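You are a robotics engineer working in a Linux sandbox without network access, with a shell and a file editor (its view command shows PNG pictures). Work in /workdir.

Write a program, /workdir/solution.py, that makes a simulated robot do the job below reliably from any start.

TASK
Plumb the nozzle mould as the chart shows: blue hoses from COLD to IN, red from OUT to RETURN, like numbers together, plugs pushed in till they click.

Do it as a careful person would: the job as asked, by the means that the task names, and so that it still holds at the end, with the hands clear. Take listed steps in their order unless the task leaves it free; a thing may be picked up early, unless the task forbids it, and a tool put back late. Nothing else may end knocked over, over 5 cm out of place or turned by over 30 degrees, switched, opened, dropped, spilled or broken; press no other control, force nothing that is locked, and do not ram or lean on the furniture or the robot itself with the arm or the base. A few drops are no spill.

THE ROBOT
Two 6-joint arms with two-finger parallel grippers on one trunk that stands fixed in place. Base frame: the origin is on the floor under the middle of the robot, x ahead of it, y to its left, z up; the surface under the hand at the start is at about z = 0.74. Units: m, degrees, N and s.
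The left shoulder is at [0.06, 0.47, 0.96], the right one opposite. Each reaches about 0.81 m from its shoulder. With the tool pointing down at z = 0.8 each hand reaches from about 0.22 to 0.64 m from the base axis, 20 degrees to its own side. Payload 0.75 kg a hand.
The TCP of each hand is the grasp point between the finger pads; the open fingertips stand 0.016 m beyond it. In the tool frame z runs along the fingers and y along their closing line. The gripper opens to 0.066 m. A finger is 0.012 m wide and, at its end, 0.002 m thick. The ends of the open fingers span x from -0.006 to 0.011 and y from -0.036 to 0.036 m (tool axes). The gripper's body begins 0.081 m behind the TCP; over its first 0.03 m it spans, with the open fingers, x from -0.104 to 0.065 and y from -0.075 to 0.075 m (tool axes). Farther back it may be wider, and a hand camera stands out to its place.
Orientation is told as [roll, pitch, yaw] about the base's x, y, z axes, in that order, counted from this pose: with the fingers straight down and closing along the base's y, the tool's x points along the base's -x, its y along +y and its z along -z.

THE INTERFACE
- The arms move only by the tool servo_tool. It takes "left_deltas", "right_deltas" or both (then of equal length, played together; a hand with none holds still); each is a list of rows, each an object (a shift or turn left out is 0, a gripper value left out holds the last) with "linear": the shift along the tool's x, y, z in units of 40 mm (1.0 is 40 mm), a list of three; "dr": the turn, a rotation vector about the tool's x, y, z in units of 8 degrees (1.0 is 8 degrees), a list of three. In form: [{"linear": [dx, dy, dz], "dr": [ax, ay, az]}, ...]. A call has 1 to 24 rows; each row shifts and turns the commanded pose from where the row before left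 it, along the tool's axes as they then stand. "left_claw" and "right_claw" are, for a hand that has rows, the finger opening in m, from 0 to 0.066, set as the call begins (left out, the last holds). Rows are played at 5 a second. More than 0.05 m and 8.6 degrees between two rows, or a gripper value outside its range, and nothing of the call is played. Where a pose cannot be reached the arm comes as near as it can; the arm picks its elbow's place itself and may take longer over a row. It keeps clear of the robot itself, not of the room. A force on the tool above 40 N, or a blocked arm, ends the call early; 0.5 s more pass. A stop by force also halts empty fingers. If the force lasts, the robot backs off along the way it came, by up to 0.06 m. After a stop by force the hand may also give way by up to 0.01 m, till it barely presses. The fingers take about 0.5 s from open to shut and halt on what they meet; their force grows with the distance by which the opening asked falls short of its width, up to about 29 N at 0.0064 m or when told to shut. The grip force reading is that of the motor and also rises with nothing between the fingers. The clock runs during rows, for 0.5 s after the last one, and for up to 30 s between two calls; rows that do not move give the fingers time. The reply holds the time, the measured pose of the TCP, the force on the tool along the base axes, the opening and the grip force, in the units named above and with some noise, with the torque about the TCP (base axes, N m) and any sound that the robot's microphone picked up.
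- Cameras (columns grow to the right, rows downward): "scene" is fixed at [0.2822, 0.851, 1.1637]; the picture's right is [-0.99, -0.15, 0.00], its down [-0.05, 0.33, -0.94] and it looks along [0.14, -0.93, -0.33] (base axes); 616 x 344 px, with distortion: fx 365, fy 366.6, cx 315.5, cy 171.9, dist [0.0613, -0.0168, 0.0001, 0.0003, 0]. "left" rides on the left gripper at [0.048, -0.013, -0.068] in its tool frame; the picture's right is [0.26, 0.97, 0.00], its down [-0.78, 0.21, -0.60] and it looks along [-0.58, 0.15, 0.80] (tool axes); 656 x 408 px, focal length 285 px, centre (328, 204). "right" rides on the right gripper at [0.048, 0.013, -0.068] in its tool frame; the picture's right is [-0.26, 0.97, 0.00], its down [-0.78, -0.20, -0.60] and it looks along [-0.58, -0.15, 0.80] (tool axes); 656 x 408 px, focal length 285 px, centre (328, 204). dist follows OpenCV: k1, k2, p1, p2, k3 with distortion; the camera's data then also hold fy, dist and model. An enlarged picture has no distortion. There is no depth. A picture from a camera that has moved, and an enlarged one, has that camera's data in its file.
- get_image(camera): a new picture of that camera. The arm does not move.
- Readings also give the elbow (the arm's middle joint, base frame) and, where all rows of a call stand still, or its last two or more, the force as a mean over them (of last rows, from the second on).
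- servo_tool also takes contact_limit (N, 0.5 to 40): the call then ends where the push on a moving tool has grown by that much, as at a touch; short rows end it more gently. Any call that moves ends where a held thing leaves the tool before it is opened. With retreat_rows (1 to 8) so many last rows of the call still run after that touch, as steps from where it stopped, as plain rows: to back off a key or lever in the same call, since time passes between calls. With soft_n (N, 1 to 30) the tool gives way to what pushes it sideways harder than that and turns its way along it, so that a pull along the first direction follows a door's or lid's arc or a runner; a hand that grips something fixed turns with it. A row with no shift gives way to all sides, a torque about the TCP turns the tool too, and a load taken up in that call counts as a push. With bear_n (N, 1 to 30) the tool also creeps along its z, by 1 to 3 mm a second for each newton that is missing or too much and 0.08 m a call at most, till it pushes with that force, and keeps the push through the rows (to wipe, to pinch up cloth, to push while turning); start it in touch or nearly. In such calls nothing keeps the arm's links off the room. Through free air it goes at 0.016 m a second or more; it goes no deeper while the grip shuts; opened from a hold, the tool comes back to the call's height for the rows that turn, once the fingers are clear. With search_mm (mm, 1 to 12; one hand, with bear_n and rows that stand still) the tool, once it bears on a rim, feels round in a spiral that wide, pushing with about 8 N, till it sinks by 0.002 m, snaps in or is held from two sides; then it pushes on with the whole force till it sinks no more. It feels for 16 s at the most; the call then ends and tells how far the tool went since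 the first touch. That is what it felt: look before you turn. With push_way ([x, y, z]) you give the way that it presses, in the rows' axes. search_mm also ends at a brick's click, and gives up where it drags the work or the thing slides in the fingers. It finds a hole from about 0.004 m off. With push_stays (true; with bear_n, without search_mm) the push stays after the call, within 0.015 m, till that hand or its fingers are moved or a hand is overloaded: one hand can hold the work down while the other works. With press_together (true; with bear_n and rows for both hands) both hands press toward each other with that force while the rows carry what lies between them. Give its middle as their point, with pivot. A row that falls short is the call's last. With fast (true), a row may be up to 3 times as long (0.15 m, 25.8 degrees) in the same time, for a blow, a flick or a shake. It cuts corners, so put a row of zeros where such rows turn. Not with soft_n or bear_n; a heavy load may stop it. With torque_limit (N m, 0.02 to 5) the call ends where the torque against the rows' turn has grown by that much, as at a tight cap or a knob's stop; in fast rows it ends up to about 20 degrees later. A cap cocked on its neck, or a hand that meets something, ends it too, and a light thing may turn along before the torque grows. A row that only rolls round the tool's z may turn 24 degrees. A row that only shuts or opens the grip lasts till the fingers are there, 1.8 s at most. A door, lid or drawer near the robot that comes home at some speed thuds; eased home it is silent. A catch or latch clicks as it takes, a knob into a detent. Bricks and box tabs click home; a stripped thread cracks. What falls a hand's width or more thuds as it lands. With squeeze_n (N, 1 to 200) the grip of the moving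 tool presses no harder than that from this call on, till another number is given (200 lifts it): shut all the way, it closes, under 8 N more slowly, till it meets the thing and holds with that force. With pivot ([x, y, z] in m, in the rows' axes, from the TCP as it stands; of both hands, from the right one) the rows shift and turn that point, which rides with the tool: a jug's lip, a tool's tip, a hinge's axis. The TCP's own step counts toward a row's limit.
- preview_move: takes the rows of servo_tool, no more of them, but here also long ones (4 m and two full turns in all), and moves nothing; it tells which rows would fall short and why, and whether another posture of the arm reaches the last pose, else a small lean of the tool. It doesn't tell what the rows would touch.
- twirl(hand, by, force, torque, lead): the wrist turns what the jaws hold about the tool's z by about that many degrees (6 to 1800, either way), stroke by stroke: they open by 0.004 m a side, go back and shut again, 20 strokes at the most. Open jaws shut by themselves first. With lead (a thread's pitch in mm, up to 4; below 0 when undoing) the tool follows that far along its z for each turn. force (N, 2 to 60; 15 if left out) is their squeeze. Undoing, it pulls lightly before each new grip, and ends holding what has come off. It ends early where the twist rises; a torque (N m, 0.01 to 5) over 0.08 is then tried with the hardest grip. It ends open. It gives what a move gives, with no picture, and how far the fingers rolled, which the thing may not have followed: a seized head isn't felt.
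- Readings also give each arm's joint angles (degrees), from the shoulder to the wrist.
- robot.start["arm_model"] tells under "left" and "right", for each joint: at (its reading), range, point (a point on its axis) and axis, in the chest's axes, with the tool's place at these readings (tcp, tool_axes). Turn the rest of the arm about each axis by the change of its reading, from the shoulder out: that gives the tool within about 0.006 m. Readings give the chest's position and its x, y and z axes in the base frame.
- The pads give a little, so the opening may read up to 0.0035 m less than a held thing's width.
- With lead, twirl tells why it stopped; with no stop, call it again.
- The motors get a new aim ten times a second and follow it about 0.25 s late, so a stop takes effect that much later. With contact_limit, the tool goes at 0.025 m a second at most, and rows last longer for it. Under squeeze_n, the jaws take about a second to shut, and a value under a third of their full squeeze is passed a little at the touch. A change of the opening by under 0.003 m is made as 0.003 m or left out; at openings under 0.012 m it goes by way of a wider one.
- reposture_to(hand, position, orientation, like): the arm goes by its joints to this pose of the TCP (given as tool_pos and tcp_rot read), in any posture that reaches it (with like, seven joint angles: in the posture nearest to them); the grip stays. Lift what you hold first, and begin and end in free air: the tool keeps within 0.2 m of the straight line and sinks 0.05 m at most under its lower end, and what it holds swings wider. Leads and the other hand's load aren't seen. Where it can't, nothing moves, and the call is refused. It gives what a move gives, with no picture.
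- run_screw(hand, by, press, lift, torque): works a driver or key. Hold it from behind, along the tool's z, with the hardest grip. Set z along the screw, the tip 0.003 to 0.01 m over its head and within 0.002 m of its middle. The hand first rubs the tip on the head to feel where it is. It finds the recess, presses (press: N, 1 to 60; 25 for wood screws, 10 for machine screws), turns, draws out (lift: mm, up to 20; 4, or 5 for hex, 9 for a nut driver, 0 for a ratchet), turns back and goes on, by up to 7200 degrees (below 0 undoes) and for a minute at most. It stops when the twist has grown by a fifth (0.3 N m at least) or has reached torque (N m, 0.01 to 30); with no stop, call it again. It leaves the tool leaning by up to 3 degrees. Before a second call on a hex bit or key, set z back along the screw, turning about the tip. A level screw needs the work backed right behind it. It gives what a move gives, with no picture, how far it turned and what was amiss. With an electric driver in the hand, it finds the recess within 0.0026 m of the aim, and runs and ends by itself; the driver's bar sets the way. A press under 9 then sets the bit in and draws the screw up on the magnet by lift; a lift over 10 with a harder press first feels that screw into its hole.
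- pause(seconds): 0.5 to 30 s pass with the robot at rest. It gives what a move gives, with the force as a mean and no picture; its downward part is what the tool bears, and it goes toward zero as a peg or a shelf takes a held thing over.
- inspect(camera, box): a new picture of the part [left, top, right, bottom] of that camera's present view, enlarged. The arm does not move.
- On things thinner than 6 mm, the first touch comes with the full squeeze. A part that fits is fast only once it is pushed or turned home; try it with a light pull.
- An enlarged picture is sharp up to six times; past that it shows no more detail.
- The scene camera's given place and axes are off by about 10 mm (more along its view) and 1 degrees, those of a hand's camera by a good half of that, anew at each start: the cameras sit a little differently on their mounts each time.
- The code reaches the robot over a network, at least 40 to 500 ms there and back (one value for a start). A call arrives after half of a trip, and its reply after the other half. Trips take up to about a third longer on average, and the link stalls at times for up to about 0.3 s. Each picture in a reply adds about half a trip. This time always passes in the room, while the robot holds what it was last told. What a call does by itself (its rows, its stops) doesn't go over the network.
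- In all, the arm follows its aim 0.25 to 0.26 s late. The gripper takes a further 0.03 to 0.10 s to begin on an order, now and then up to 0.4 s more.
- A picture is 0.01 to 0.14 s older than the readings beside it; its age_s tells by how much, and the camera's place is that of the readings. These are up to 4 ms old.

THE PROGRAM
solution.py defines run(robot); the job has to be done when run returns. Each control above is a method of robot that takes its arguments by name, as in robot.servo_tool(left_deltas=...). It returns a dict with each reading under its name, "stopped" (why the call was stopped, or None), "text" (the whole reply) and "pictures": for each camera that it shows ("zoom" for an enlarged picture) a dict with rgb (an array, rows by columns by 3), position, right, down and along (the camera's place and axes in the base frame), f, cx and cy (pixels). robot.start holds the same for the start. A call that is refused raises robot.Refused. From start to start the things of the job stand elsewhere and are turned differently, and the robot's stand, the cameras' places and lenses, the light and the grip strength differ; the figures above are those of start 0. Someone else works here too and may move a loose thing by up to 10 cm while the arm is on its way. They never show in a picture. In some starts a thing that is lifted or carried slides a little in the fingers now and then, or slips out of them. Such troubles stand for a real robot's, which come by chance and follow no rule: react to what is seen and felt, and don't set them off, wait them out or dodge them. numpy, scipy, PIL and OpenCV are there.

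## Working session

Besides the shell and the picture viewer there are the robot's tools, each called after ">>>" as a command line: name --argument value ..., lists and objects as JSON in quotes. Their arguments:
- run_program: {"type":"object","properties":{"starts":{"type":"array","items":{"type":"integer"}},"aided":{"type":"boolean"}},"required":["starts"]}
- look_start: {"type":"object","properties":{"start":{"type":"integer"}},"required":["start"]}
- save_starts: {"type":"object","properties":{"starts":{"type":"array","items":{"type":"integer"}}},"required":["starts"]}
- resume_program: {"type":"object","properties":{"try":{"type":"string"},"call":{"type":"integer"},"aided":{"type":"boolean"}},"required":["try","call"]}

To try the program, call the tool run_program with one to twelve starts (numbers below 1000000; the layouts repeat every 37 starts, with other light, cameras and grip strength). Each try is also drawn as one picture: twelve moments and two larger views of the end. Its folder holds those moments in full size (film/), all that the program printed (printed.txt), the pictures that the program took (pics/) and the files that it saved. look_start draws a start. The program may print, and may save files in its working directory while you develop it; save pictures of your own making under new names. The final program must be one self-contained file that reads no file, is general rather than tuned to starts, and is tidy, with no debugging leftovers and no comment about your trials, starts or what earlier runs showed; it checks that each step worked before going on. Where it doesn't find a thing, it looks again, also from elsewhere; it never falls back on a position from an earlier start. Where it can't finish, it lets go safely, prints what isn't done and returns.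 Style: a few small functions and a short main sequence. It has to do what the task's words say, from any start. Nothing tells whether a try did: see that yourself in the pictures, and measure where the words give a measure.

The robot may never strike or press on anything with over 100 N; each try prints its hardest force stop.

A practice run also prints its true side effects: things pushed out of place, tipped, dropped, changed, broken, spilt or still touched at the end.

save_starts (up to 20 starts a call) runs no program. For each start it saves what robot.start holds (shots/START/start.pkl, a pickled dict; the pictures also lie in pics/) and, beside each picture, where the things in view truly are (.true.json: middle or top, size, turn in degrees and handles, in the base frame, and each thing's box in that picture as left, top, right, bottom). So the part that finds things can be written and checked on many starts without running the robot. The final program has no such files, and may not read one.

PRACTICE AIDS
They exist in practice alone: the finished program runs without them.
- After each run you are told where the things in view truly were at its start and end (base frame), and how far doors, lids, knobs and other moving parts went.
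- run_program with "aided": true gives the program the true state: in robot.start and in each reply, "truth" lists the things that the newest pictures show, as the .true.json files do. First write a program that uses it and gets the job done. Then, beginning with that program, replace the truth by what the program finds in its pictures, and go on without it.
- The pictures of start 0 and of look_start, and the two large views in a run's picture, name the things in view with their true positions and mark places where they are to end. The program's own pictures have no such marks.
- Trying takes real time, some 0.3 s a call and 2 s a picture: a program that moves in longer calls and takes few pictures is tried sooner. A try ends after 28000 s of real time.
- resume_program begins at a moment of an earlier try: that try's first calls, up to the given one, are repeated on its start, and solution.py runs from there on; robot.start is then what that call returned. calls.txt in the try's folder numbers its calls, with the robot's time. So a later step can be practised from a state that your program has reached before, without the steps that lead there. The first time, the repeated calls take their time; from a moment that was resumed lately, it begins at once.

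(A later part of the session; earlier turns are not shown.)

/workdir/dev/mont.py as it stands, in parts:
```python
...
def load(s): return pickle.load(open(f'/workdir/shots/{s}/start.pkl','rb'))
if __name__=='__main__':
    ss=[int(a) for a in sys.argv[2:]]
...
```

View /workdir/view/scenes.png

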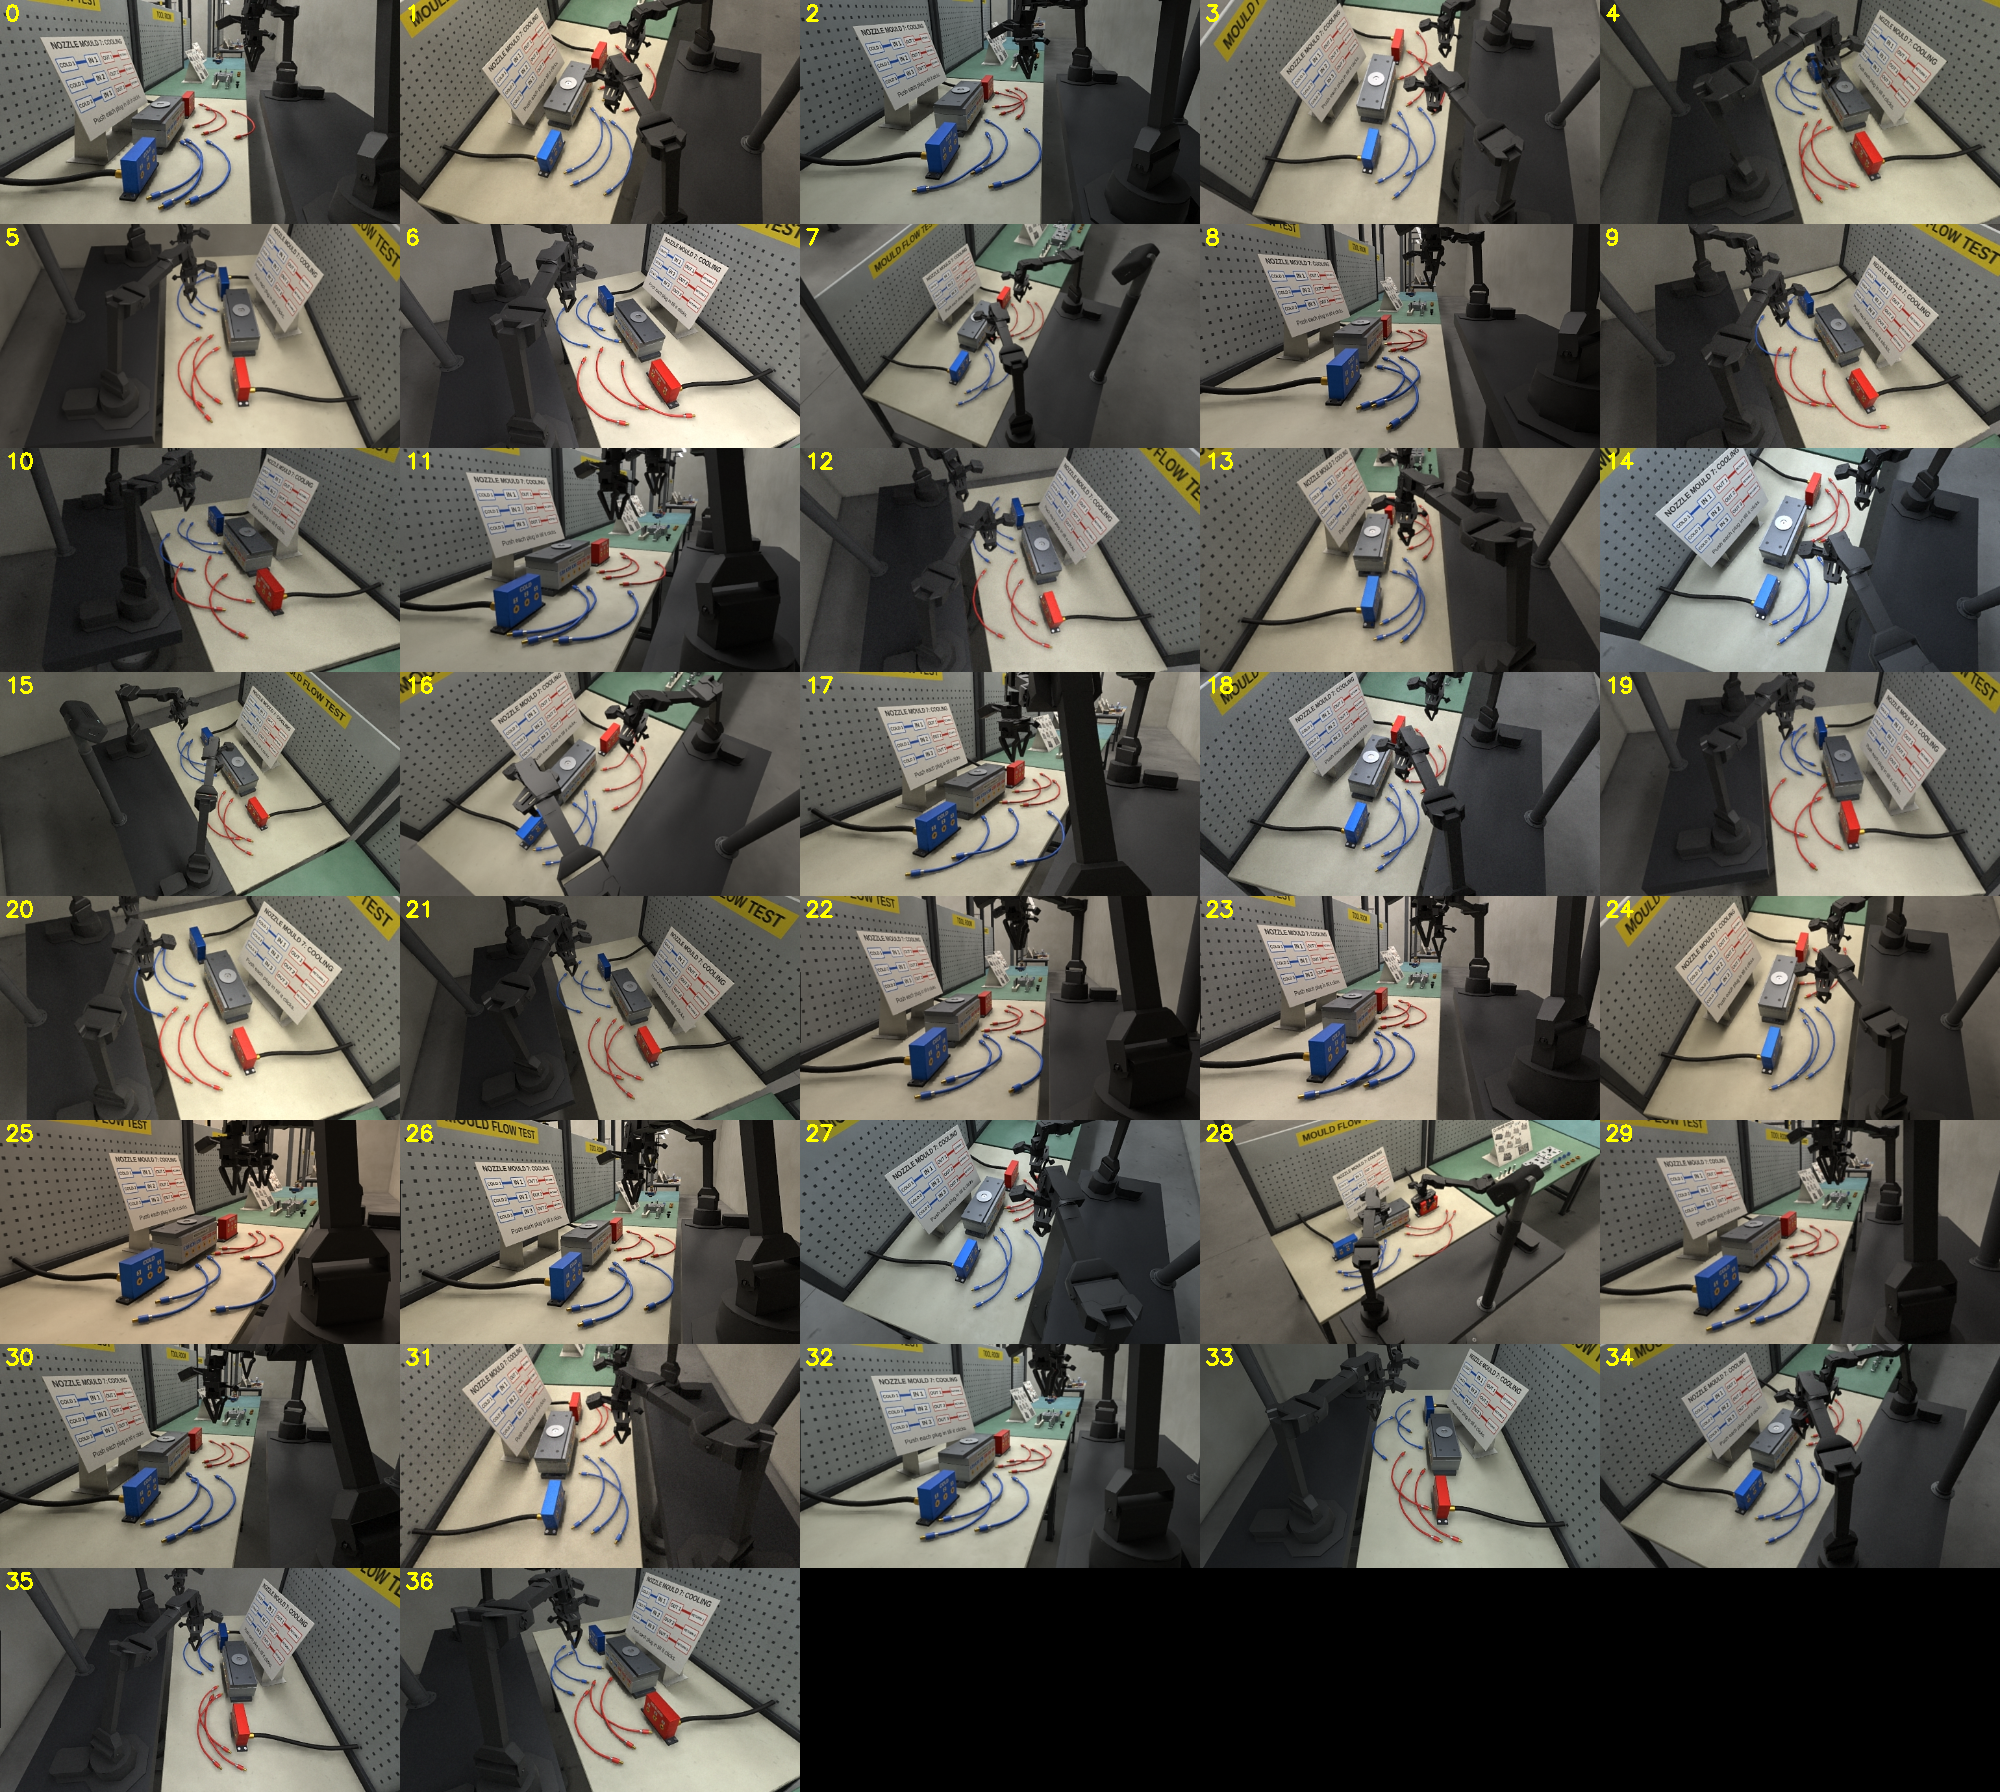

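```bash
cd /workdir; cat > solution.py <<'EOF'
import numpy as np, time, pickle
from scipy.spatial.transform import Rotation as Rot
R0=np.diag([-1.,1,-1])
def pose(r,h): return np.array(r[h+'_tool_pos'],float), Rot.from_euler('xyz',r[h+'_tcp_rot'],degrees=True).as_matrix()@R0
def ori(yaw,pitch,roll=0): return Rot.from_euler('ZXY',[yaw,roll,-pitch],degrees=True).as_matrix()@R0
def rows(p,R,p1,R1,step=0.04,turn=7.5):
    w=Rot.from_matrix(R.T@R1).as_rotvec()
    n=int(max(1,np.ceil(np.linalg.norm(p1-p)/step),np.ceil(np.degrees(np.linalg.norm(w))/turn)))
    out=[]
    for i in range(n):
        Ri=R@Rot.from_rotvec(w*i/n).as_matrix()
        out.append({'linear':(Ri.T@(p1-p)/n/0.04).tolist(),'dr':(np.degrees(w)/n/8).tolist()})
    return out
def run(robot):
    cmd={h:pose(robot.start,h) for h in ('left','right')}
    def go(h,p,R,**k):
        p=np.array(p,float)
        t=time.time()
        r=robot.servo_tool(**{h+'_deltas':rows(*cmd[h],p,R)},**k); cmd[h]=(p,R)
        q,Q=pose(r,h)
        print('go',h,p,'err',np.round((q-p)*1000,1),np.round(np.degrees(Rot.from_matrix(Q@R.T).as_rotvec()),1),r['stopped'],list(r['pictures']),r['time_s'],round(time.time()-t,1),r[h+'_ft_force'])
        return r
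    r=go('left',[0.38,0.22,0.90],ori(0,20))
    print(r['text']); print(r.keys())
    for i in range(3): r=go('left',[0.38,0.22,0.90],ori(0,20))
    t=time.time(); r=robot.get_image(camera='left'); print(time.time()-t, r['text'], r.keys())
    r=go('left',[0.47,0.24,0.81],ori(0,30))
    r=robot.get_image(camera='left')
    t=time.time(); r=robot.inspect(camera='left',box=[228,104,428,304]); print(time.time()-t, r['text'],{k:(v if k!='rgb' else v.shape) for k,v in r['pictures']['zoom'].items()})
    r=go('left',[0.47,0.24,0.81],ori(0,30),left_claw=0.016)
    r=robot.get_image(camera='left')
    r=go('left',[0.47,0.0,0.81],ori(0,30),left_claw=0.066)
    r=robot.get_image(camera='left')
    r=go('left',[0.40,0.15,0.95],ori(0,-10))
    r=robot.get_image(camera='left')
    r=go('left',[0.40,0.15,0.95],ori(0,-10),left_claw=0.0)
    r=robot.get_image(camera='left')
    t=time.time(); r=robot.preview_move(left_deltas=[{'linear':[-6,-3,2]}]); print(time.time()-t,r)
    t=time.time(); r=robot.pause(seconds=1); print(time.time()-t,r)
EOF
```

```text
(no output)
```

>>> run_program --starts '[0]'

```text
start 0: the program ran to its end; ended at 21 s after 18 calls; force stops 0; side effects: none; picture: runs/004_start0/film.png
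truly, at the start (base frame, m): blue hose middle [0.428, 0.173, 0.748]; blue hose plug middle [0.467, 0.358, 0.748], turned -41.0 degrees; blue hose plug middle [0.512, 0.002, 0.748], turned -129.0 degrees; blue hose middle [0.341, 0.155, 0.745]; blue hose plug middle [0.404, 0.332, 0.748], turned -48.0 degrees; blue hose plug middle [0.41, -0.019, 0.748], turned -130.0 degrees; blue hose middle [0.436, 0.157, 0.745]; blue hose plug middle [0.509, 0.33, 0.748], turned -50.0 degrees; blue hose plug middle [0.496, -0.019, 0.748], turned -131.0 degrees; red hose middle [0.246, -0.261, 0.743]; red hose plug middle [0.296, -0.081, 0.748], turned -44.0 degrees; red hose plug middle [0.327, -0.43, 0.748], turned -126.0 degrees; red hose middle [0.441, -0.351, 0.745]; red hose plug middle [0.489, -0.17, 0.748], turned -43.0 degrees; red hose plug middle [0.525, -0.519, 0.748], turned -124.0 degrees; red hose middle [0.385, -0.277, 0.747]
truly, at the end (base frame, m): blue hose middle [0.428, 0.173, 0.748]; blue hose plug middle [0.467, 0.358, 0.748], turned -41.0 degrees; blue hose plug middle [0.512, 0.002, 0.748], turned -129.0 degrees; blue hose middle [0.341, 0.155, 0.745]; blue hose plug middle [0.404, 0.332, 0.748], turned -48.0 degrees; blue hose plug middle [0.41, -0.019, 0.748], turned -130.0 degrees; blue hose middle [0.436, 0.157, 0.745]; blue hose plug middle [0.509, 0.33, 0.748], turned -50.0 degrees; blue hose plug middle [0.496, -0.019, 0.748], turned -131.0 degrees; red hose middle [0.246, -0.261, 0.743]; red hose plug middle [0.296, -0.081, 0.748], turned -44.0 degrees; red hose plug middle [0.327, -0.43, 0.748], turned -126.0 degrees; red hose middle [0.441, -0.351, 0.745]; red hose plug middle [0.489, -0.17, 0.748], turned -43.0 degrees; red hose middle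 [0.385, -0.277, 0.747]; red hose plug middle [0.436, -0.099, 0.748], turned -44.0 degrees
3]), 'f': 580.6, 'cx': 328.0, 'cy': 204.0, 'age_s': 0.044, 'rgb': (408, 656, 3)}
go left [0.47 0.24 0.81] err [-3.1 -1.5  0.2] [-0.4  0.3 -0. ] None [] 10.1 0.4 [-4.3, 3.6, 2.1]
go left [0.47 0.   0.81] err [-0.2 -0.6  3.7] [-0.1  0.1 -0.2] None [] 12.8 0.6 [-7.9, 11.7, 2.8]
go left [0.4  0.15 0.95] err [ 1.7 -0.8 -9.6] [0.3 0.6 0. ] None [] 15.6 0.7 [11.9, -11.1, -1.2]
go left [0.4  0.15 0.95] err [-0.1  0.3 -9. ] [0.5 1.  0. ] None [] 17.7 0.4 [5.4, -4.4, -2.7]
0.25706982612609863 {'stopped': None, 'text': 'left hand would fall short: row 1 (row 1: the arm is stretched; short by 0.174 m and 0.0 degrees; no clear posture reaches the last pose from here)', 'left hand would fall short': 'row 1 (row 1: the arm is stretched; short by 0.174 m and 0.0 degrees; no clear posture reaches the last pose from here)', 'pictures': {}}
0.580207347869873 {'stopped': None, 'text': 'time_s: 20.6\nleft_tool_pos: [0.4001, 0.1503, 0.9414]\nleft_tcp_rot: [0.5, 11.0, 0.1]\nleft_ft_force: [4.4, -3.7, -2.3]\nleft_mean force: [4.35, -3.72, -2.51]\nleft_torque: [-0.05, -0.19, -0.02]\nleft_grip_width: 0.0\nleft_gripper_force: 21.8\nleft_joint angles: [40.3, 29.8, 0.0, 70.3, 6.8, 88.6, 39.7]\nleft_elbow: [0.2129, 0.34, 1.1911]\nright_tool_pos: [0.2644, -0.1157, 1.0805]\nright_tcp_rot: [-0.7, 0.5, 0.2]\nright_ft_force: [-0.9, 0.1, -0.3]\nright_mean force: [0.11, -0.04, 0.1]\nright_torque: [-0.02, -0.06, 0.0]\nright_grip_width: 0.0661\nright_gripper_force: 0.0\nright_joint angles: [60.0, 10.7, 0.0, 72.3, 0.1, 97.8, 59.7]\nright_elbow: [0.1169, -0.371, 1.2439]\nchest position: [-0.0, -0.0, 0.9601]\nchest axes: [[1.0, 0.0, 0.0], [0.0, 1.0, 0.0], [0.0, 0.0, 1.0]]', 'time_s': 20.6, 'left_tool_pos': [0.4001, 0.1503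, 0.9414], 'left_tcp_rot': [0.5, 11.0, 0.1], 'left_ft_force': [4.4, -3.7, -2.3], 'left_mean force': [4.35, -3.72, -2.51], 'left_torque': [-0.05, -0.19, -0.02], 'left_grip_width': 0.0, 'left_gripper_force': 21.8, 'left_joint angles': [40.3, 29.8, 0.0, 70.3, 6.8, 88.6, 39.7], 'left_elbow': [0.2129, 0.34, 1.1911], 'right_tool_pos': [0.2644, -0.1157, 1.0805], 'right_tcp_rot': [-0.7, 0.5, 0.2], 'right_ft_force': [-0.9, 0.1, -0.3], 'right_mean force': [0.11, -0.04, 0.1], 'right_torque': [-0.02, -0.06, 0.0], 'right_grip_width': 0.0661, 'right_gripper_force': 0.0, 'right_joint angles': [60.0, 10.7, 0.0, 72.3, 0.1, 97.8, 59.7], 'right_elbow': [0.1169, -0.371, 1.2439], 'chest position': [-0.0, -0.0, 0.9601], 'chest axes': [[1.0, 0.0, 0.0], [0.0, 1.0, 0.0], [0.0, 0.0, 1.0]], 'pictures': {}}
```

```bash
cd /workdir; ls -R runs/004_start0; head -c 4500 runs/004_start0/printed.txt; cat runs/004_start0/calls.txt
```

```text
runs/004_start0:
calls.txt
film
film.png
pics
printed.txt
solution.py

runs/004_start0/film:
00_0s.png
01_0s.png
02_5s.png
03_5s.png
04_10s.png
05_10s.png
06_16s.png
07_16s.png
08_21s.png
09_21s.png
10_21s.png
11_21s.png

runs/004_start0/pics:
000_left.json
000_left.png
000_right.json
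000_right.png
000_scene.json
000_scene.png
006_left.json
006_left.png
008_left.json
008_left.png
009_zoom.json
009_zoom.png
011_left.json
011_left.png
014_left.json
014_left.png
017_left.json
017_left.png
019_left.json
019_left.png
go left [0.38 0.22 0.9 ] err [ 1.2 -3.7  0.4] [-0.7  0.1  0.1] None [] 2.1 0.6 [1.3, -0.9, 3.7]
time_s: 2.1
left_tool_pos: [0.3812, 0.2163, 0.9004]
left_tcp_rot: [-0.7, -19.9, 0.3]
left_ft_force: [1.3, -0.9, 3.7]
left_torque: [0.16, 0.19, 0.09]
left_grip_width: 0.0661
left_gripper_force: 0.0
left_joint angles: [44.8, 8.5, 0.0, 113.7, -19.3, 44.7, 57.2]
left_elbow: [0.1329, 0.397, 1.248]
right_tool_pos: [0.2642, -0.1156, 1.0805]
right_tcp_rot: [-0.7, 0.5, 0.3]
right_ft_force: [-0.3, -0.1, 0.0]
right_torque: [-0.01, -0.06, -0.06]
right_grip_width: 0.0661
right_gripper_force: 0.1
right_joint angles: [60.0, 10.7, 0.0, 72.3, 0.1, 97.8, 59.7]
right_elbow: [0.1169, -0.371, 1.2439]
left joints allow a turn about the tool's z of: [230.0, -110.0]
chest position: [-0.0, -0.0, 0.9601]
chest axes: [[1.0, 0.0, 0.0], [0.0, 1.0, 0.0], [0.0, 0.0, 1.0]]
dict_keys(['stopped', 'text', 'time_s', 'left_tool_pos', 'left_tcp_rot', 'left_ft_force', 'left_torque', 'left_grip_width', 'left_gripper_force', 'left_joint angles', 'left_elbow', 'right_tool_pos', 'right_tcp_rot', 'right_ft_force', 'right_torque', 'right_grip_width', 'right_gripper_force', 'right_joint angles', 'right_elbow', "left joints allow a turn about the tool's z of", 'chest position', 'chest axes', 'pictures'])
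go left [0.38 0.22 0.9 ] err [ 1.6 -3.3  0.1] [-0.7 -0.2  0.3] None [] 3.2 0.3 [1.1, -1.3, 3.9]
go left [0.38 0.22 0.9 ] err [ 1.5 -3.2 -0.1] [-0.6 -0.2  0.3] None [] 4.3 0.3 [1.4, -1.0, 2.7]
go left [0.38 0.22 0.9 ] err [ 1.4 -3.1 -0.3] [-0.6 -0.2  0.3] None [] 5.4 0.3 [1.0, 0.2, 3.2]
0.6070787906646729 taken dict_keys(['stopped', 'text', 'taken', 'pictures'])
go left [0.47 0.24 0.81] err [-4.5 -0.2  0.6] [-0.4  0.5  0.3] None [] 7.7 0.5 [-5.6, 3.8, 4.3]
0.45706796646118164 2.04 times; it has an f, cx and cy of its own {'position': array([0.3907, 0.2268, 0.8461]), 'right': array([-0.2238,  0.9656, -0.1323]), 'down': array([0.3781, 0.2111, 0.9014]), 'along': array([ 0.8983,  0.1518, -0.4123]), 'f': 580.6, 'cx': 328.0, 'cy': 204.0, 'age_s': 0.044, 'rgb': (408, 656, 3)}
go left [0.47 0.24 0.81] err [-3.1 -1.5  0.2] [-0.4  0.3 -0. ] None [] 10.1 0.4 [-4.3, 3.6, 2.1]
go left [0.47 0.   0.81] err [-0.2 -0.6  3.7] [-0.1  0.1 -0.2] None [] 12.8 0.6 [-7.9, 11.7, 2.8]
go left [0.4  0.15 0.95] err [ 1.7 -0.8 -9.6] [0.3 0.6 0. ] None [] 15.6 0.7 [11.9, -11.1, -1.2]
go left [0.4  0.15 0.95] err [-0.1  0.3 -9. ] [0.5 1.  0. ] None [] 17.7 0.4 [5.4, -4.4, -2.7]
0.25706982612609863 {'stopped': None, 'text': 'left hand would fall short: row 1 (row 1: the arm is stretched; short by 0.174 m and 0.0 degrees; no clear posture reaches the last pose from here)', 'left hand would fall short': 'row 1 (row 1: the arm is stretched; short by 0.174 m and 0.0 degrees; no clear posture reaches the last pose from here)', 'pictures': {}}
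0.580207347869873 {'stopped': None, 'text': 'time_s: 20.6\nleft_tool_pos: [0.4001, 0.1503, 0.9414]\nleft_tcp_rot: [0.5, 11.0, 0.1]\nleft_ft_force: [4.4, -3.7, -2.3]\nleft_mean force: [4.35, -3.72, -2.51]\nleft_torque: [-0.05, -0.19, -0.02]\nleft_grip_width: 0.0\nleft_gripper_force: 21.8\nleft_joint angles: [40.3, 29.8, 0.0, 70.3, 6.8, 88.6, 39.7]\nleft_elbow: [0.2129, 0.34, 1.1911]\nright_tool_pos: [0.2644, -0.1157, 1.0805]\nright_tcp_rot: [-0.7, 0.5, 0.2]\nright_ft_force: [-0.9, 0.1, -0.3]\nright_mean force: [0.11, -0.04, 0.1]\nright_torque: [-0.02, -0.06, 0.0]\nright_grip_width: 0.0661\nright_gripper_force: 0.0\nright_joint angles: [60.0, 10.7, 0.0, 72.3, 0.1, 97.8, 59.7]\nright_elbow: [0.1169, -0.371, 1.2439]\nchest position: [-0.0, -0.0, 0.9601]\nchest axes: [[1.0, 0.0, 0.0], [0.0, 1.0, 0.0], [0.0, 0.0, 1.0]]', 'time_s': 20.6, 'left_tool_pos': [0.4001, 0.1503, 0.9414], 'left_tcp_rot': [0.5, 11.0, 0.1], 'left_ft_force': [4.4, -3.7, -2.3], 'left_mean force': [4.35, -3.72, -2.51], 'left_torque': [-0.05, -0.19, -0.02], 'left_grip_width': 0.0, 'left_gripper_force': 21.8, 'left_joint angles': [40.3, 29.8, 0.0, 70.3, 6.8, 88.6, 39.7], 'left_elbow': [0.2129, 0.34, 1.1911], 'right_tool_pos': [0.2644, -0.1157, 1.0805], 'right_tcp_rot': [-0.7, 0.5, 0.2], 'right_ft_force': [-0.9, 0.1, -0.3], 'right_mean force': [0.11, -0.04, 0.1], 'right_torque': [-0.02, -0.06, 0.0], 'right_grip_width': 0.0661, 'right_gripper_force': 0.0, 'right_joint angles': [60.0, 10.7, 0.0, 72.3, 0.1, 97.8, 59.7], 'right_elbow': [0.1169, -0.371, 1.2439], 'chest position': [-0.0, -0.0, 0.9601], 'chest axes': [[1.0, 0.0, 0.0], [0.0, 1.0, 0.0], [0.0, 0.0, 1.0]], 'pictures': {}}
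1 2.1 s servo_tool
2 3.2 s servo_tool
3 4.3 s servo_tool
4 5.4 s servo_tool
5 5.8 s get_image
6 7.7 s servo_tool
7 8.1 s get_image
8 8.6 s inspect
9 10.1 s servo_tool
10 10.5 s get_image
11 12.8 s servo_tool
12 13.2 s get_image
13 15.6 s servo_tool
14 16.1 s get_image
15 17.7 s servo_tool
16 18.1 s get_image
17 18.7 s preview_move
18 20.6 s pause
```

```bash
cd /workdir; cat > dev/grid.py <<'EOF'
import sys, cv2, numpy as np, os
def grid(ims,cols=3,size=None):
    ims=[cv2.resize(i,size or (656,408),interpolation=cv2.INTER_AREA) if i.shape[:2][::-1]!=(size or (656,408)) else i for i in ims]
    while len(ims)%cols: ims.append(ims[0]*0)
    return np.vstack([np.hstack(ims[i:i+cols]) for i in range(0,len(ims),cols)])
if __name__=='__main__':
    cols=int(sys.argv[2]); ims=[]
    for f in sys.argv[3:]:
        im=cv2.imread(f)
        if 'scene' not in f and 'film' not in f: im=im[::-1,::-1].copy()
        cv2.putText(im,os.path.basename(f),(4,16),0,0.5,(0,255,255),1); ims.append(im)
    cv2.imwrite(sys.argv[1],grid(ims,cols))
EOF
P=runs/004_start0/pics; python3 dev/grid.py view/a.png 2 $P/006_left.png $P/008_left.png $P/011_left.png $P/014_left.png $P/017_left.png $P/019_left.png
```

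```text
(no output)
```

View /workdir/view/a.png

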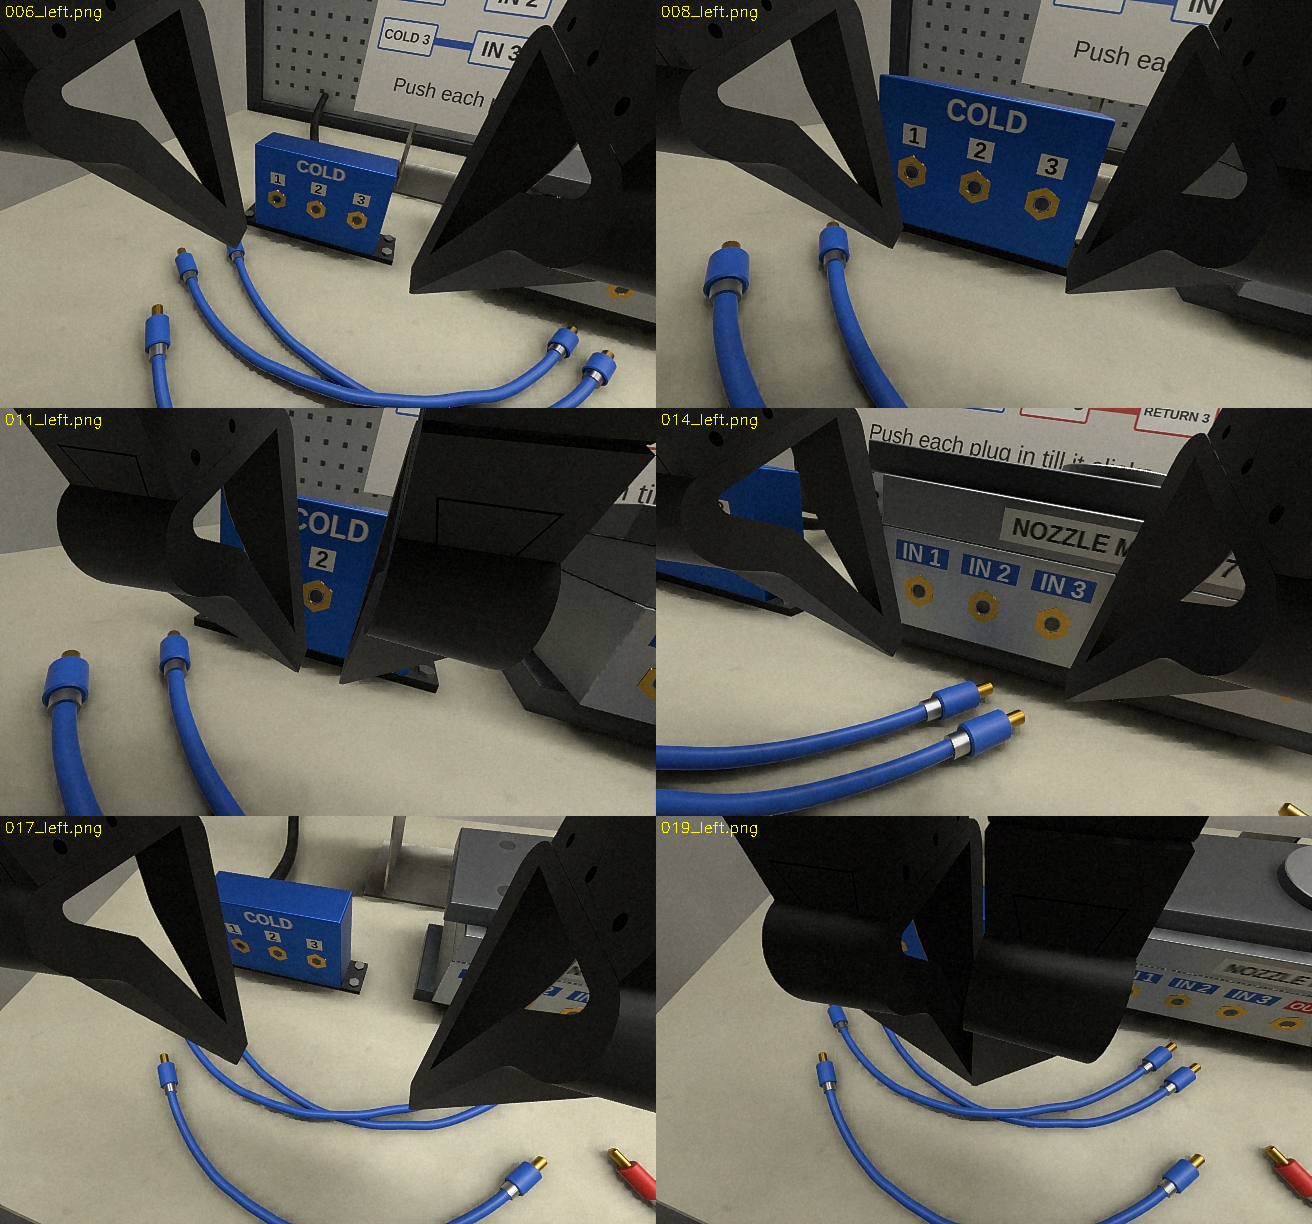

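View /workdir/runs/004_start0/film.png

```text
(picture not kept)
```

```bash
cd /workdir; cat > dev/base.py <<'EOF'
import numpy as np, time, pickle
from scipy.spatial.transform import Rotation as Rot
np.set_printoptions(precision=4,suppress=True,linewidth=200)
R0=np.diag([-1.,1,-1])
def pose(r,h): return np.array(r[h+'_tool_pos'],float), Rot.from_euler('xyz',r[h+'_tcp_rot'],degrees=True).as_matrix()@R0
def ori(yaw,pitch,roll=0): return Rot.from_euler('ZXY',[yaw,roll,-pitch],degrees=True).as_matrix()@R0
def rows(p,R,p1,R1,step=0.04,turn=7.5):
    w=Rot.from_matrix(R.T@R1).as_rotvec()
    n=int(max(1,np.ceil(np.linalg.norm(p1-p)/step),np.ceil(np.degrees(np.linalg.norm(w))/turn)))
    out=[]
    for i in range(n):
        Ri=R@Rot.from_rotvec(w*i/n).as_matrix()
        out.append({'linear':(Ri.T@(p1-p)/n/0.04).tolist(),'dr':(np.degrees(w)/n/8).tolist()})
    return out
class B:
    def __init__(s,robot):
        s.robot=robot; s.cmd={h:pose(robot.start,h) for h in ('left','right')}; s.log=[]; s.r=robot.start
    def go(s,h,p,R,step=0.04,quiet=False,**k):
        p=np.array(p,float)
        rr=rows(*s.cmd[h],p,R,step)
        for i in range(0,len(rr),24): r=s.robot.servo_tool(**{h+'_deltas':rr[i:i+24]},**k)
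        s.cmd[h]=(p,R); s.r=r
        q,Q=pose(r,h)
        extra={k:v for k,v in r.items() if not k.startswith(('left_','right_','chest','text','pictures','truth','time_s','stopped','left j','right j'))}
        if not quiet: print('go',h,p,'err',np.round((q-p)*1000,1),np.round(np.degrees(Rot.from_matrix(Q@R.T).as_rotvec()),1),r['stopped'],r['time_s'],r[h+'_ft_force'],r[h+'_grip_width'],r[h+'_gripper_force'],extra)
        return r
    def snap(s,h,box=None,tag=''):
        r=s.robot.get_image(camera=h) if box is None else s.robot.inspect(camera=h,box=box)
        pic=list(r['pictures'].values())[0]
        s.log.append(dict(hand=h,pic=pic,read={k:v for k,v in s.r.items() if k not in('pictures','text')},truth=r.get('truth'),cmd=s.cmd[h] if h!='scene' else None,tag=tag,box=box))
        return pic
    def save(s): pickle.dump(s.log,open('log.pkl','wb'))
EOF
cat dev/base.py - > solution.py <<'EOF'
def run(robot):
    b=B(robot)
    for h,sg,y0 in (('left',1,0.0),('right',-1,-0.16)):
        P=[([0.36,0.20,0.95],(0,0)),([0.36,0.30,0.92],(20,10)),([0.38,0.10,0.92],(-20,10)),([0.42,0.22,0.85],(0,30)),([0.47,0.24,0.81],(0,30)),([0.47,0.24,0.80],(0,15)),([0.45,0.15,0.81],(20,30)),([0.46,0.30,0.81],(-20,30)),
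           ([0.47,0.33,0.80],(40,20)),([0.40,0.33,0.79],(40,20)),([0.42,0.05,0.85],(0,30)),([0.47,0.0,0.81],(0,30)),([0.47,0.0,0.81],(0,30,-20)),([0.47,0.02,0.80],(-40,30)),([0.40,-0.01,0.79],(-40,20)),([0.47,0.24,0.81],(0,30)),([0.36,0.20,0.95],(0,0))]
        for p,o in P:
            o=list(o)+[0]*(3-len(o))
            b.go(h,[p[0],sg*p[1]+y0,p[2]],ori(sg*o[0],o[1],sg*o[2]),quiet=True)
            b.go(h,*b.cmd[h])
            b.snap(h)
            if p[2]<0.82: b.snap(h,[240,100,420,240])
        b.go(h,[0.25,sg*0.3,1.05],ori(0,0))
    b.save()
EOF
```

```text
(no output)
```

>>> run_program --starts '[0]' --aided true

```text
start 0: the program ran to its end; ended at 138 s after 126 calls; force stops 0; side effects: none; picture: runs/005_start0/film.png
truly, at the start (base frame, m): blue hose middle [0.428, 0.173, 0.748]; blue hose plug middle [0.467, 0.358, 0.748], turned -41.0 degrees; blue hose plug middle [0.512, 0.002, 0.748], turned -129.0 degrees; blue hose middle [0.341, 0.155, 0.745]; blue hose plug middle [0.404, 0.332, 0.748], turned -48.0 degrees; blue hose plug middle [0.41, -0.019, 0.748], turned -130.0 degrees; blue hose middle [0.436, 0.157, 0.745]; blue hose plug middle [0.509, 0.33, 0.748], turned -50.0 degrees; blue hose plug middle [0.496, -0.019, 0.748], turned -131.0 degrees; red hose middle [0.246, -0.261, 0.743]; red hose plug middle [0.296, -0.081, 0.748], turned -44.0 degrees; red hose plug middle [0.327, -0.43, 0.748], turned -126.0 degrees; red hose middle [0.441, -0.351, 0.745]; red hose plug middle [0.489, -0.17, 0.748], turned -43.0 degrees; red hose plug middle [0.525, -0.519, 0.748], turned -124.0 degrees; red hose middle [0.385, -0.277, 0.747]
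truly, at the end (base frame, m): blue hose middle [0.428, 0.173, 0.748]; blue hose plug middle [0.467, 0.358, 0.748], turned -41.0 degrees; blue hose plug middle [0.512, 0.002, 0.748], turned -129.0 degrees; blue hose middle [0.341, 0.155, 0.745]; blue hose plug middle [0.404, 0.332, 0.748], turned -48.0 degrees; blue hose plug middle [0.41, -0.019, 0.748], turned -130.0 degrees; blue hose middle [0.436, 0.157, 0.745]; blue hose plug middle [0.509, 0.33, 0.748], turned -50.0 degrees; blue hose plug middle [0.496, -0.019, 0.748], turned -131.0 degrees; red hose middle [0.246, -0.261, 0.743]; red hose plug middle [0.296, -0.081, 0.748], turned -44.0 degrees; red hose plug middle [0.327, -0.43, 0.748], turned -126.0 degrees; red hose middle [0.441, -0.351, 0.745]; red hose plug middle [0.489, -0.17, 0.748], turned -43.0 degrees; red hose plug middle [0.525, -0.519, 0.748], turned -124.0 degrees; red hose middle [0.385, -0.277, 0.747]
8 ] err [ -3.2   1.9 -12.8] [0.9 1.2 0.2] None 53.2 [3.6, -3.2, -5.9] 0.0661 0.0 {}
go left [ 0.4  -0.01  0.79] err [-2.6 -0.7  4. ] [-0.1 -0.1 -0.5] None 56.9 [-6.8, 10.5, 1.5] 0.0661 0.1 {}
go left [0.47 0.24 0.81] err [-4.9 -1.4 -7.6] [-0.   0.8  0.2] None 61.4 [6.1, -5.5, -5.3] 0.0661 0.0 {}
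go left [0.36 0.2  0.95] err [-3.8  3.5 -9.6] [0.6 0.9 0.2] None 65.6 [-0.9, -0.5, -4.7] 0.0661 0.0 {}
go left [0.25 0.3  1.05] err [ 1.4 -0.4 -1.9] [-0.3  0.  -0.1] None 68.1 [3.9, -5.6, 2.6] 0.0661 0.0 {}
go right [ 0.36 -0.36  0.95] err [-0.9  4.4  0.7] [ 0.5 -0.3 -0.1] None 71.6 [0.7, 0.6, 4.7] 0.0661 0.1 {}
go right [ 0.36 -0.46  0.92] err [ 0.3  5.3 -5.7] [0.9 0.6 0.4] None 74.9 [10.2, 1.9, -0.3] 0.0661 0.1 {}
go right [ 0.38 -0.26  0.92] err [ 0.1 -1.3  1.9] [ 0.5  0.1 -0.2] None 78.8 [-7.2, -4.7, -1.2] 0.0661 0.0 {}
go right [ 0.42 -0.38  0.85] err [1.4 5.  3.2] [ 0.8 -0.4  0.1] None 82.1 [1.8, 1.8, 4.9] 0.0661 0.1 {}
go right [ 0.47 -0.4   0.81] err [-5.9  2.3 -1. ] [ 0.8  0.4 -0.3] None 85.0 [-7.2, -1.2, 4.2] 0.0661 0.2 {}
go right [ 0.47 -0.4   0.8 ] err [-4.8  3.6 -1. ] [0.9 0.3 0.1] None 88.6 [-10.0, -1.6, 2.2] 0.0661 0.0 {}
go right [ 0.45 -0.31  0.81] err [-1.9 -1.  -2.7] [0.5 0.5 0.1] None 92.6 [-6.3, -4.3, 4.4] 0.0661 0.1 {}
go right [ 0.46 -0.46  0.81] err [-4.7 51.9 -6.4] [  0.2   0.7 -12.7] None 97.2 [6.3, 1.2, -7.7] 0.0661 0.0 {}
go right [ 0.47 -0.49  0.8 ] err [-14.2  48.5  -2. ] [  0.8   0.4 -12.4] None 102.4 [-7.8, -1.1, 2.9] 0.0661 0.1 {}
go right [ 0.4  -0.49  0.79] err [-4.5 62.4 -3.8] [  0.7   0.8 -12.9] None 106.0 [8.6, 3.2, -5.8] 0.0661 0.1 {}
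go right [ 0.42 -0.21  0.85] err [49.3 47.4  0.9] [  0.4   0.4 -12.7] None 110.7 [-6.8, -8.0, 2.2] 0.0661 0.2 {}
go right [ 0.47 -0.16  0.81] err [59.1 38.7  0.4] [  0.2   0.3 -12.3] None 113.9 [-12.0, -11.3, 2.5] 0.0661 0.0 {}
go right [ 0.47 -0.16  0.81] err [ 58.8  37.9 -12.9] [ -0.8   1.  -12.5] None 117.8 [10.6, 8.8, -6.7] 0.0661 0.1 {}
go right [ 0.47 -0.18  0.8 ] err [ 51.3  40.9 -13.2] [ -0.1   1.5 -13.2] None 122.4 [9.1, 7.2, -5.6] 0.0658 0.1 {}
go right [ 0.4  -0.15  0.79] err [65.1 51.6 -1.1] [ -0.1  -0.1 -12. ] None 126.0 [-7.9, -7.0, 2.0] 0.0661 0.1 {}
go right [ 0.47 -0.4   0.81] err [ 7.  43.8 -5. ] [  0.3   0.8 -12.7] None 130.9 [8.1, 3.9, -7.8] 0.0661 0.1 {}
go right [ 0.36 -0.36  0.95] err [17.6 65.1 -7. ] [ -0.4   1.1 -12.8] None 135.1 [0.6, 0.4, -6.2] 0.0661 0.1 {}
go right [ 0.25 -0.3   1.05] err [38.3 88.2 -8.2] [ -0.5   0.6 -12.5] None 137.6 [0.4, 0.7, -5.8] 0.0661 0.0 {}
```

```bash
cd /workdir; cat runs/005_start0/calls.txt | sed -n 78,95p; head -20 runs/005_start0/printed.txt; ls runs/005_start0; python3 - <<'EOF'
import pickle,sys,cv2,numpy as np
sys.path.insert(0,'dev')
from grid import grid
L=pickle.load(open('runs/005_start0/log.pkl','rb'))
for i,l in enumerate(L):
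    if i in range(33,42): print(i,l['hand'],l['box'],l['read'][l['hand']+'_joint angles'],l['read'][l['hand']+'_tool_pos'], l['truth'] is not None)
ims=[]
for i in [5,7,13,15,18,24,34,38,40]:
    im=L[i]['pic']['rgb'][::-1,::-1,::-1].copy(); cv2.putText(im,str(i),(4,16),0,0.6,(0,255,255),1); ims.append(im)
cv2.imwrite('view/a.png',grid(ims,3))
EOF
```

```text
78 85.3 s get_image
79 85.9 s inspect
80 87.5 s servo_tool
81 88.6 s servo_tool
82 89.0 s get_image
83 89.6 s inspect
84 91.5 s servo_tool
85 92.6 s servo_tool
86 93.0 s get_image
87 93.6 s inspect
88 96.2 s servo_tool
89 97.2 s servo_tool
90 97.7 s get_image
91 98.3 s inspect
92 101.3 s servo_tool
93 102.4 s servo_tool
94 102.9 s get_image
95 103.4 s inspect
go left [0.36 0.2  0.95] err [ 1.2 -1.9  3.6] [-0.5 -0.2  0.2] None 2.9 [0.2, -0.6, 3.4] 0.0661 0.1 {}
go left [0.36 0.3  0.92] err [ 0.2 -2.4 -1.4] [-0.3  0.6 -0. ] None 6.0 [8.2, -5.3, -1.4] 0.0661 0.1 {}
go left [0.38 0.1  0.92] err [-2.5  0.8  3.1] [-0.3  0.1  0.2] None 9.7 [-6.4, 7.1, -1.6] 0.0661 0.0 {}
go left [0.42 0.22 0.85] err [ 1.6 -1.5 -2.3] [0.2 0.6 0.2] None 13.1 [5.0, -6.2, -3.7] 0.0661 0.0 {}
go left [0.47 0.24 0.81] err [-1.7 -0.1  0.7] [-0.3  0.4  0.4] None 16.1 [-5.6, 3.4, 3.1] 0.0661 0.0 {}
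go left [0.47 0.24 0.8 ] err [-0.7 -1.5  0.7] [-0.5  0.1 -0. ] None 19.7 [-8.9, 5.4, 2.1] 0.0661 0.0 {}
go left [0.45 0.15 0.81] err [-1.5  1.8  2.6] [-0.6  0.   0.1] None 23.8 [-3.7, 5.9, 2.1] 0.0661 0.1 {}
go left [0.46 0.3  0.81] err [-4.4 -4.6 -3.2] [-0.2  0.8 -0. ] None 28.2 [7.1, -3.1, -6.2] 0.0661 0.1 {}
go left [0.47 0.33 0.8 ] err [-2.  -3.6  0.5] [-0.8  0.1 -0.5] None 33.2 [-7.2, 3.3, 2.5] 0.0661 0.0 {}
go left [0.4  0.33 0.79] err [-0.7 -0.3 -5.9] [-0.3  0.7  0.1] None 36.8 [6.4, -4.6, -6.3] 0.0661 0.0 {}
go left [0.42 0.05 0.85] err [-1.9  0.3  3.8] [0.  0.  0.1] None 41.6 [-6.4, 9.9, 1.4] 0.0661 0.0 {}
go left [0.47 0.   0.81] err [-3.4 -2.5  1.7] [ 0.1  0.1 -0.1] None 44.8 [-9.0, 13.0, 3.0] 0.0661 0.1 {}
go left [0.47 0.   0.81] err [ -3.1   1.1 -13.7] [ 1.   0.9 -0.1] None 48.7 [8.6, -12.7, -6.2] 0.0661 0.1 {}
go left [0.47 0.02 0.8 ] err [ -3.2   1.9 -12.8] [0.9 1.2 0.2] None 53.2 [3.6, -3.2, -5.9] 0.0661 0.0 {}
go left [ 0.4  -0.01  0.79] err [-2.6 -0.7  4. ] [-0.1 -0.1 -0.5] None 56.9 [-6.8, 10.5, 1.5] 0.0661 0.1 {}
go left [0.47 0.24 0.81] err [-4.9 -1.4 -7.6] [-0.   0.8  0.2] None 61.4 [6.1, -5.5, -5.3] 0.0661 0.0 {}
go left [0.36 0.2  0.95] err [-3.8  3.5 -9.6] [0.6 0.9 0.2] None 65.6 [-0.9, -0.5, -4.7] 0.0661 0.0 {}
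go left [0.25 0.3  1.05] err [ 1.4 -0.4 -1.9] [-0.3  0.  -0.1] None 68.1 [3.9, -5.6, 2.6] 0.0661 0.0 {}
go right [ 0.36 -0.36  0.95] err [-0.9  4.4  0.7] [ 0.5 -0.3 -0.1] None 71.6 [0.7, 0.6, 4.7] 0.0661 0.1 {}
go right [ 0.36 -0.46  0.92] err [ 0.3  5.3 -5.7] [0.9 0.6 0.4] None 74.9 [10.2, 1.9, -0.3] 0.0661 0.1 {}
calls.txt
film
film.png
log.pkl
pics
printed.txt
solution.py
33 right [240, 100, 420, 240] [13.0, 16.8, 0.0, 128.8, -47.8, 7.9, 59.3] [0.4641, -0.3977, 0.809] True
34 right None [11.3, 21.2, 0.0, 117.6, -4.5, 26.7, 14.9] [0.4652, -0.3964, 0.799] True
35 right [240, 100, 420, 240] [11.3, 21.2, 0.0, 117.6, -4.5, 26.7, 14.9] [0.4652, -0.3964, 0.799] True
36 right None [32.9, 21.7, 0.0, 119.9, -51.7, 29.6, 96.7] [0.4481, -0.311, 0.8073] True
37 right [240, 100, 420, 240] [32.9, 21.7, 0.0, 119.9, -51.7, 29.6, 96.7] [0.4481, -0.311, 0.8073] True
38 right None [9.3, 16.3, 0.0, 131.3, -13.4, 3.1, 15.3] [0.4553, -0.4081, 0.8036] True
39 right [240, 100, 420, 240] [9.3, 16.3, 0.0, 131.3, -13.4, 3.1, 15.3] [0.4553, -0.4081, 0.8036] True
40 right None [12.6, 22.3, 0.0, 117.2, -30.2, 35.8, 89.1] [0.4558, -0.4415, 0.798] True
41 right [240, 100, 420, 240] [12.6, 22.3, 0.0, 117.2, -30.2, 35.8, 89.1] [0.4558, -0.4415, 0.798] True
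```

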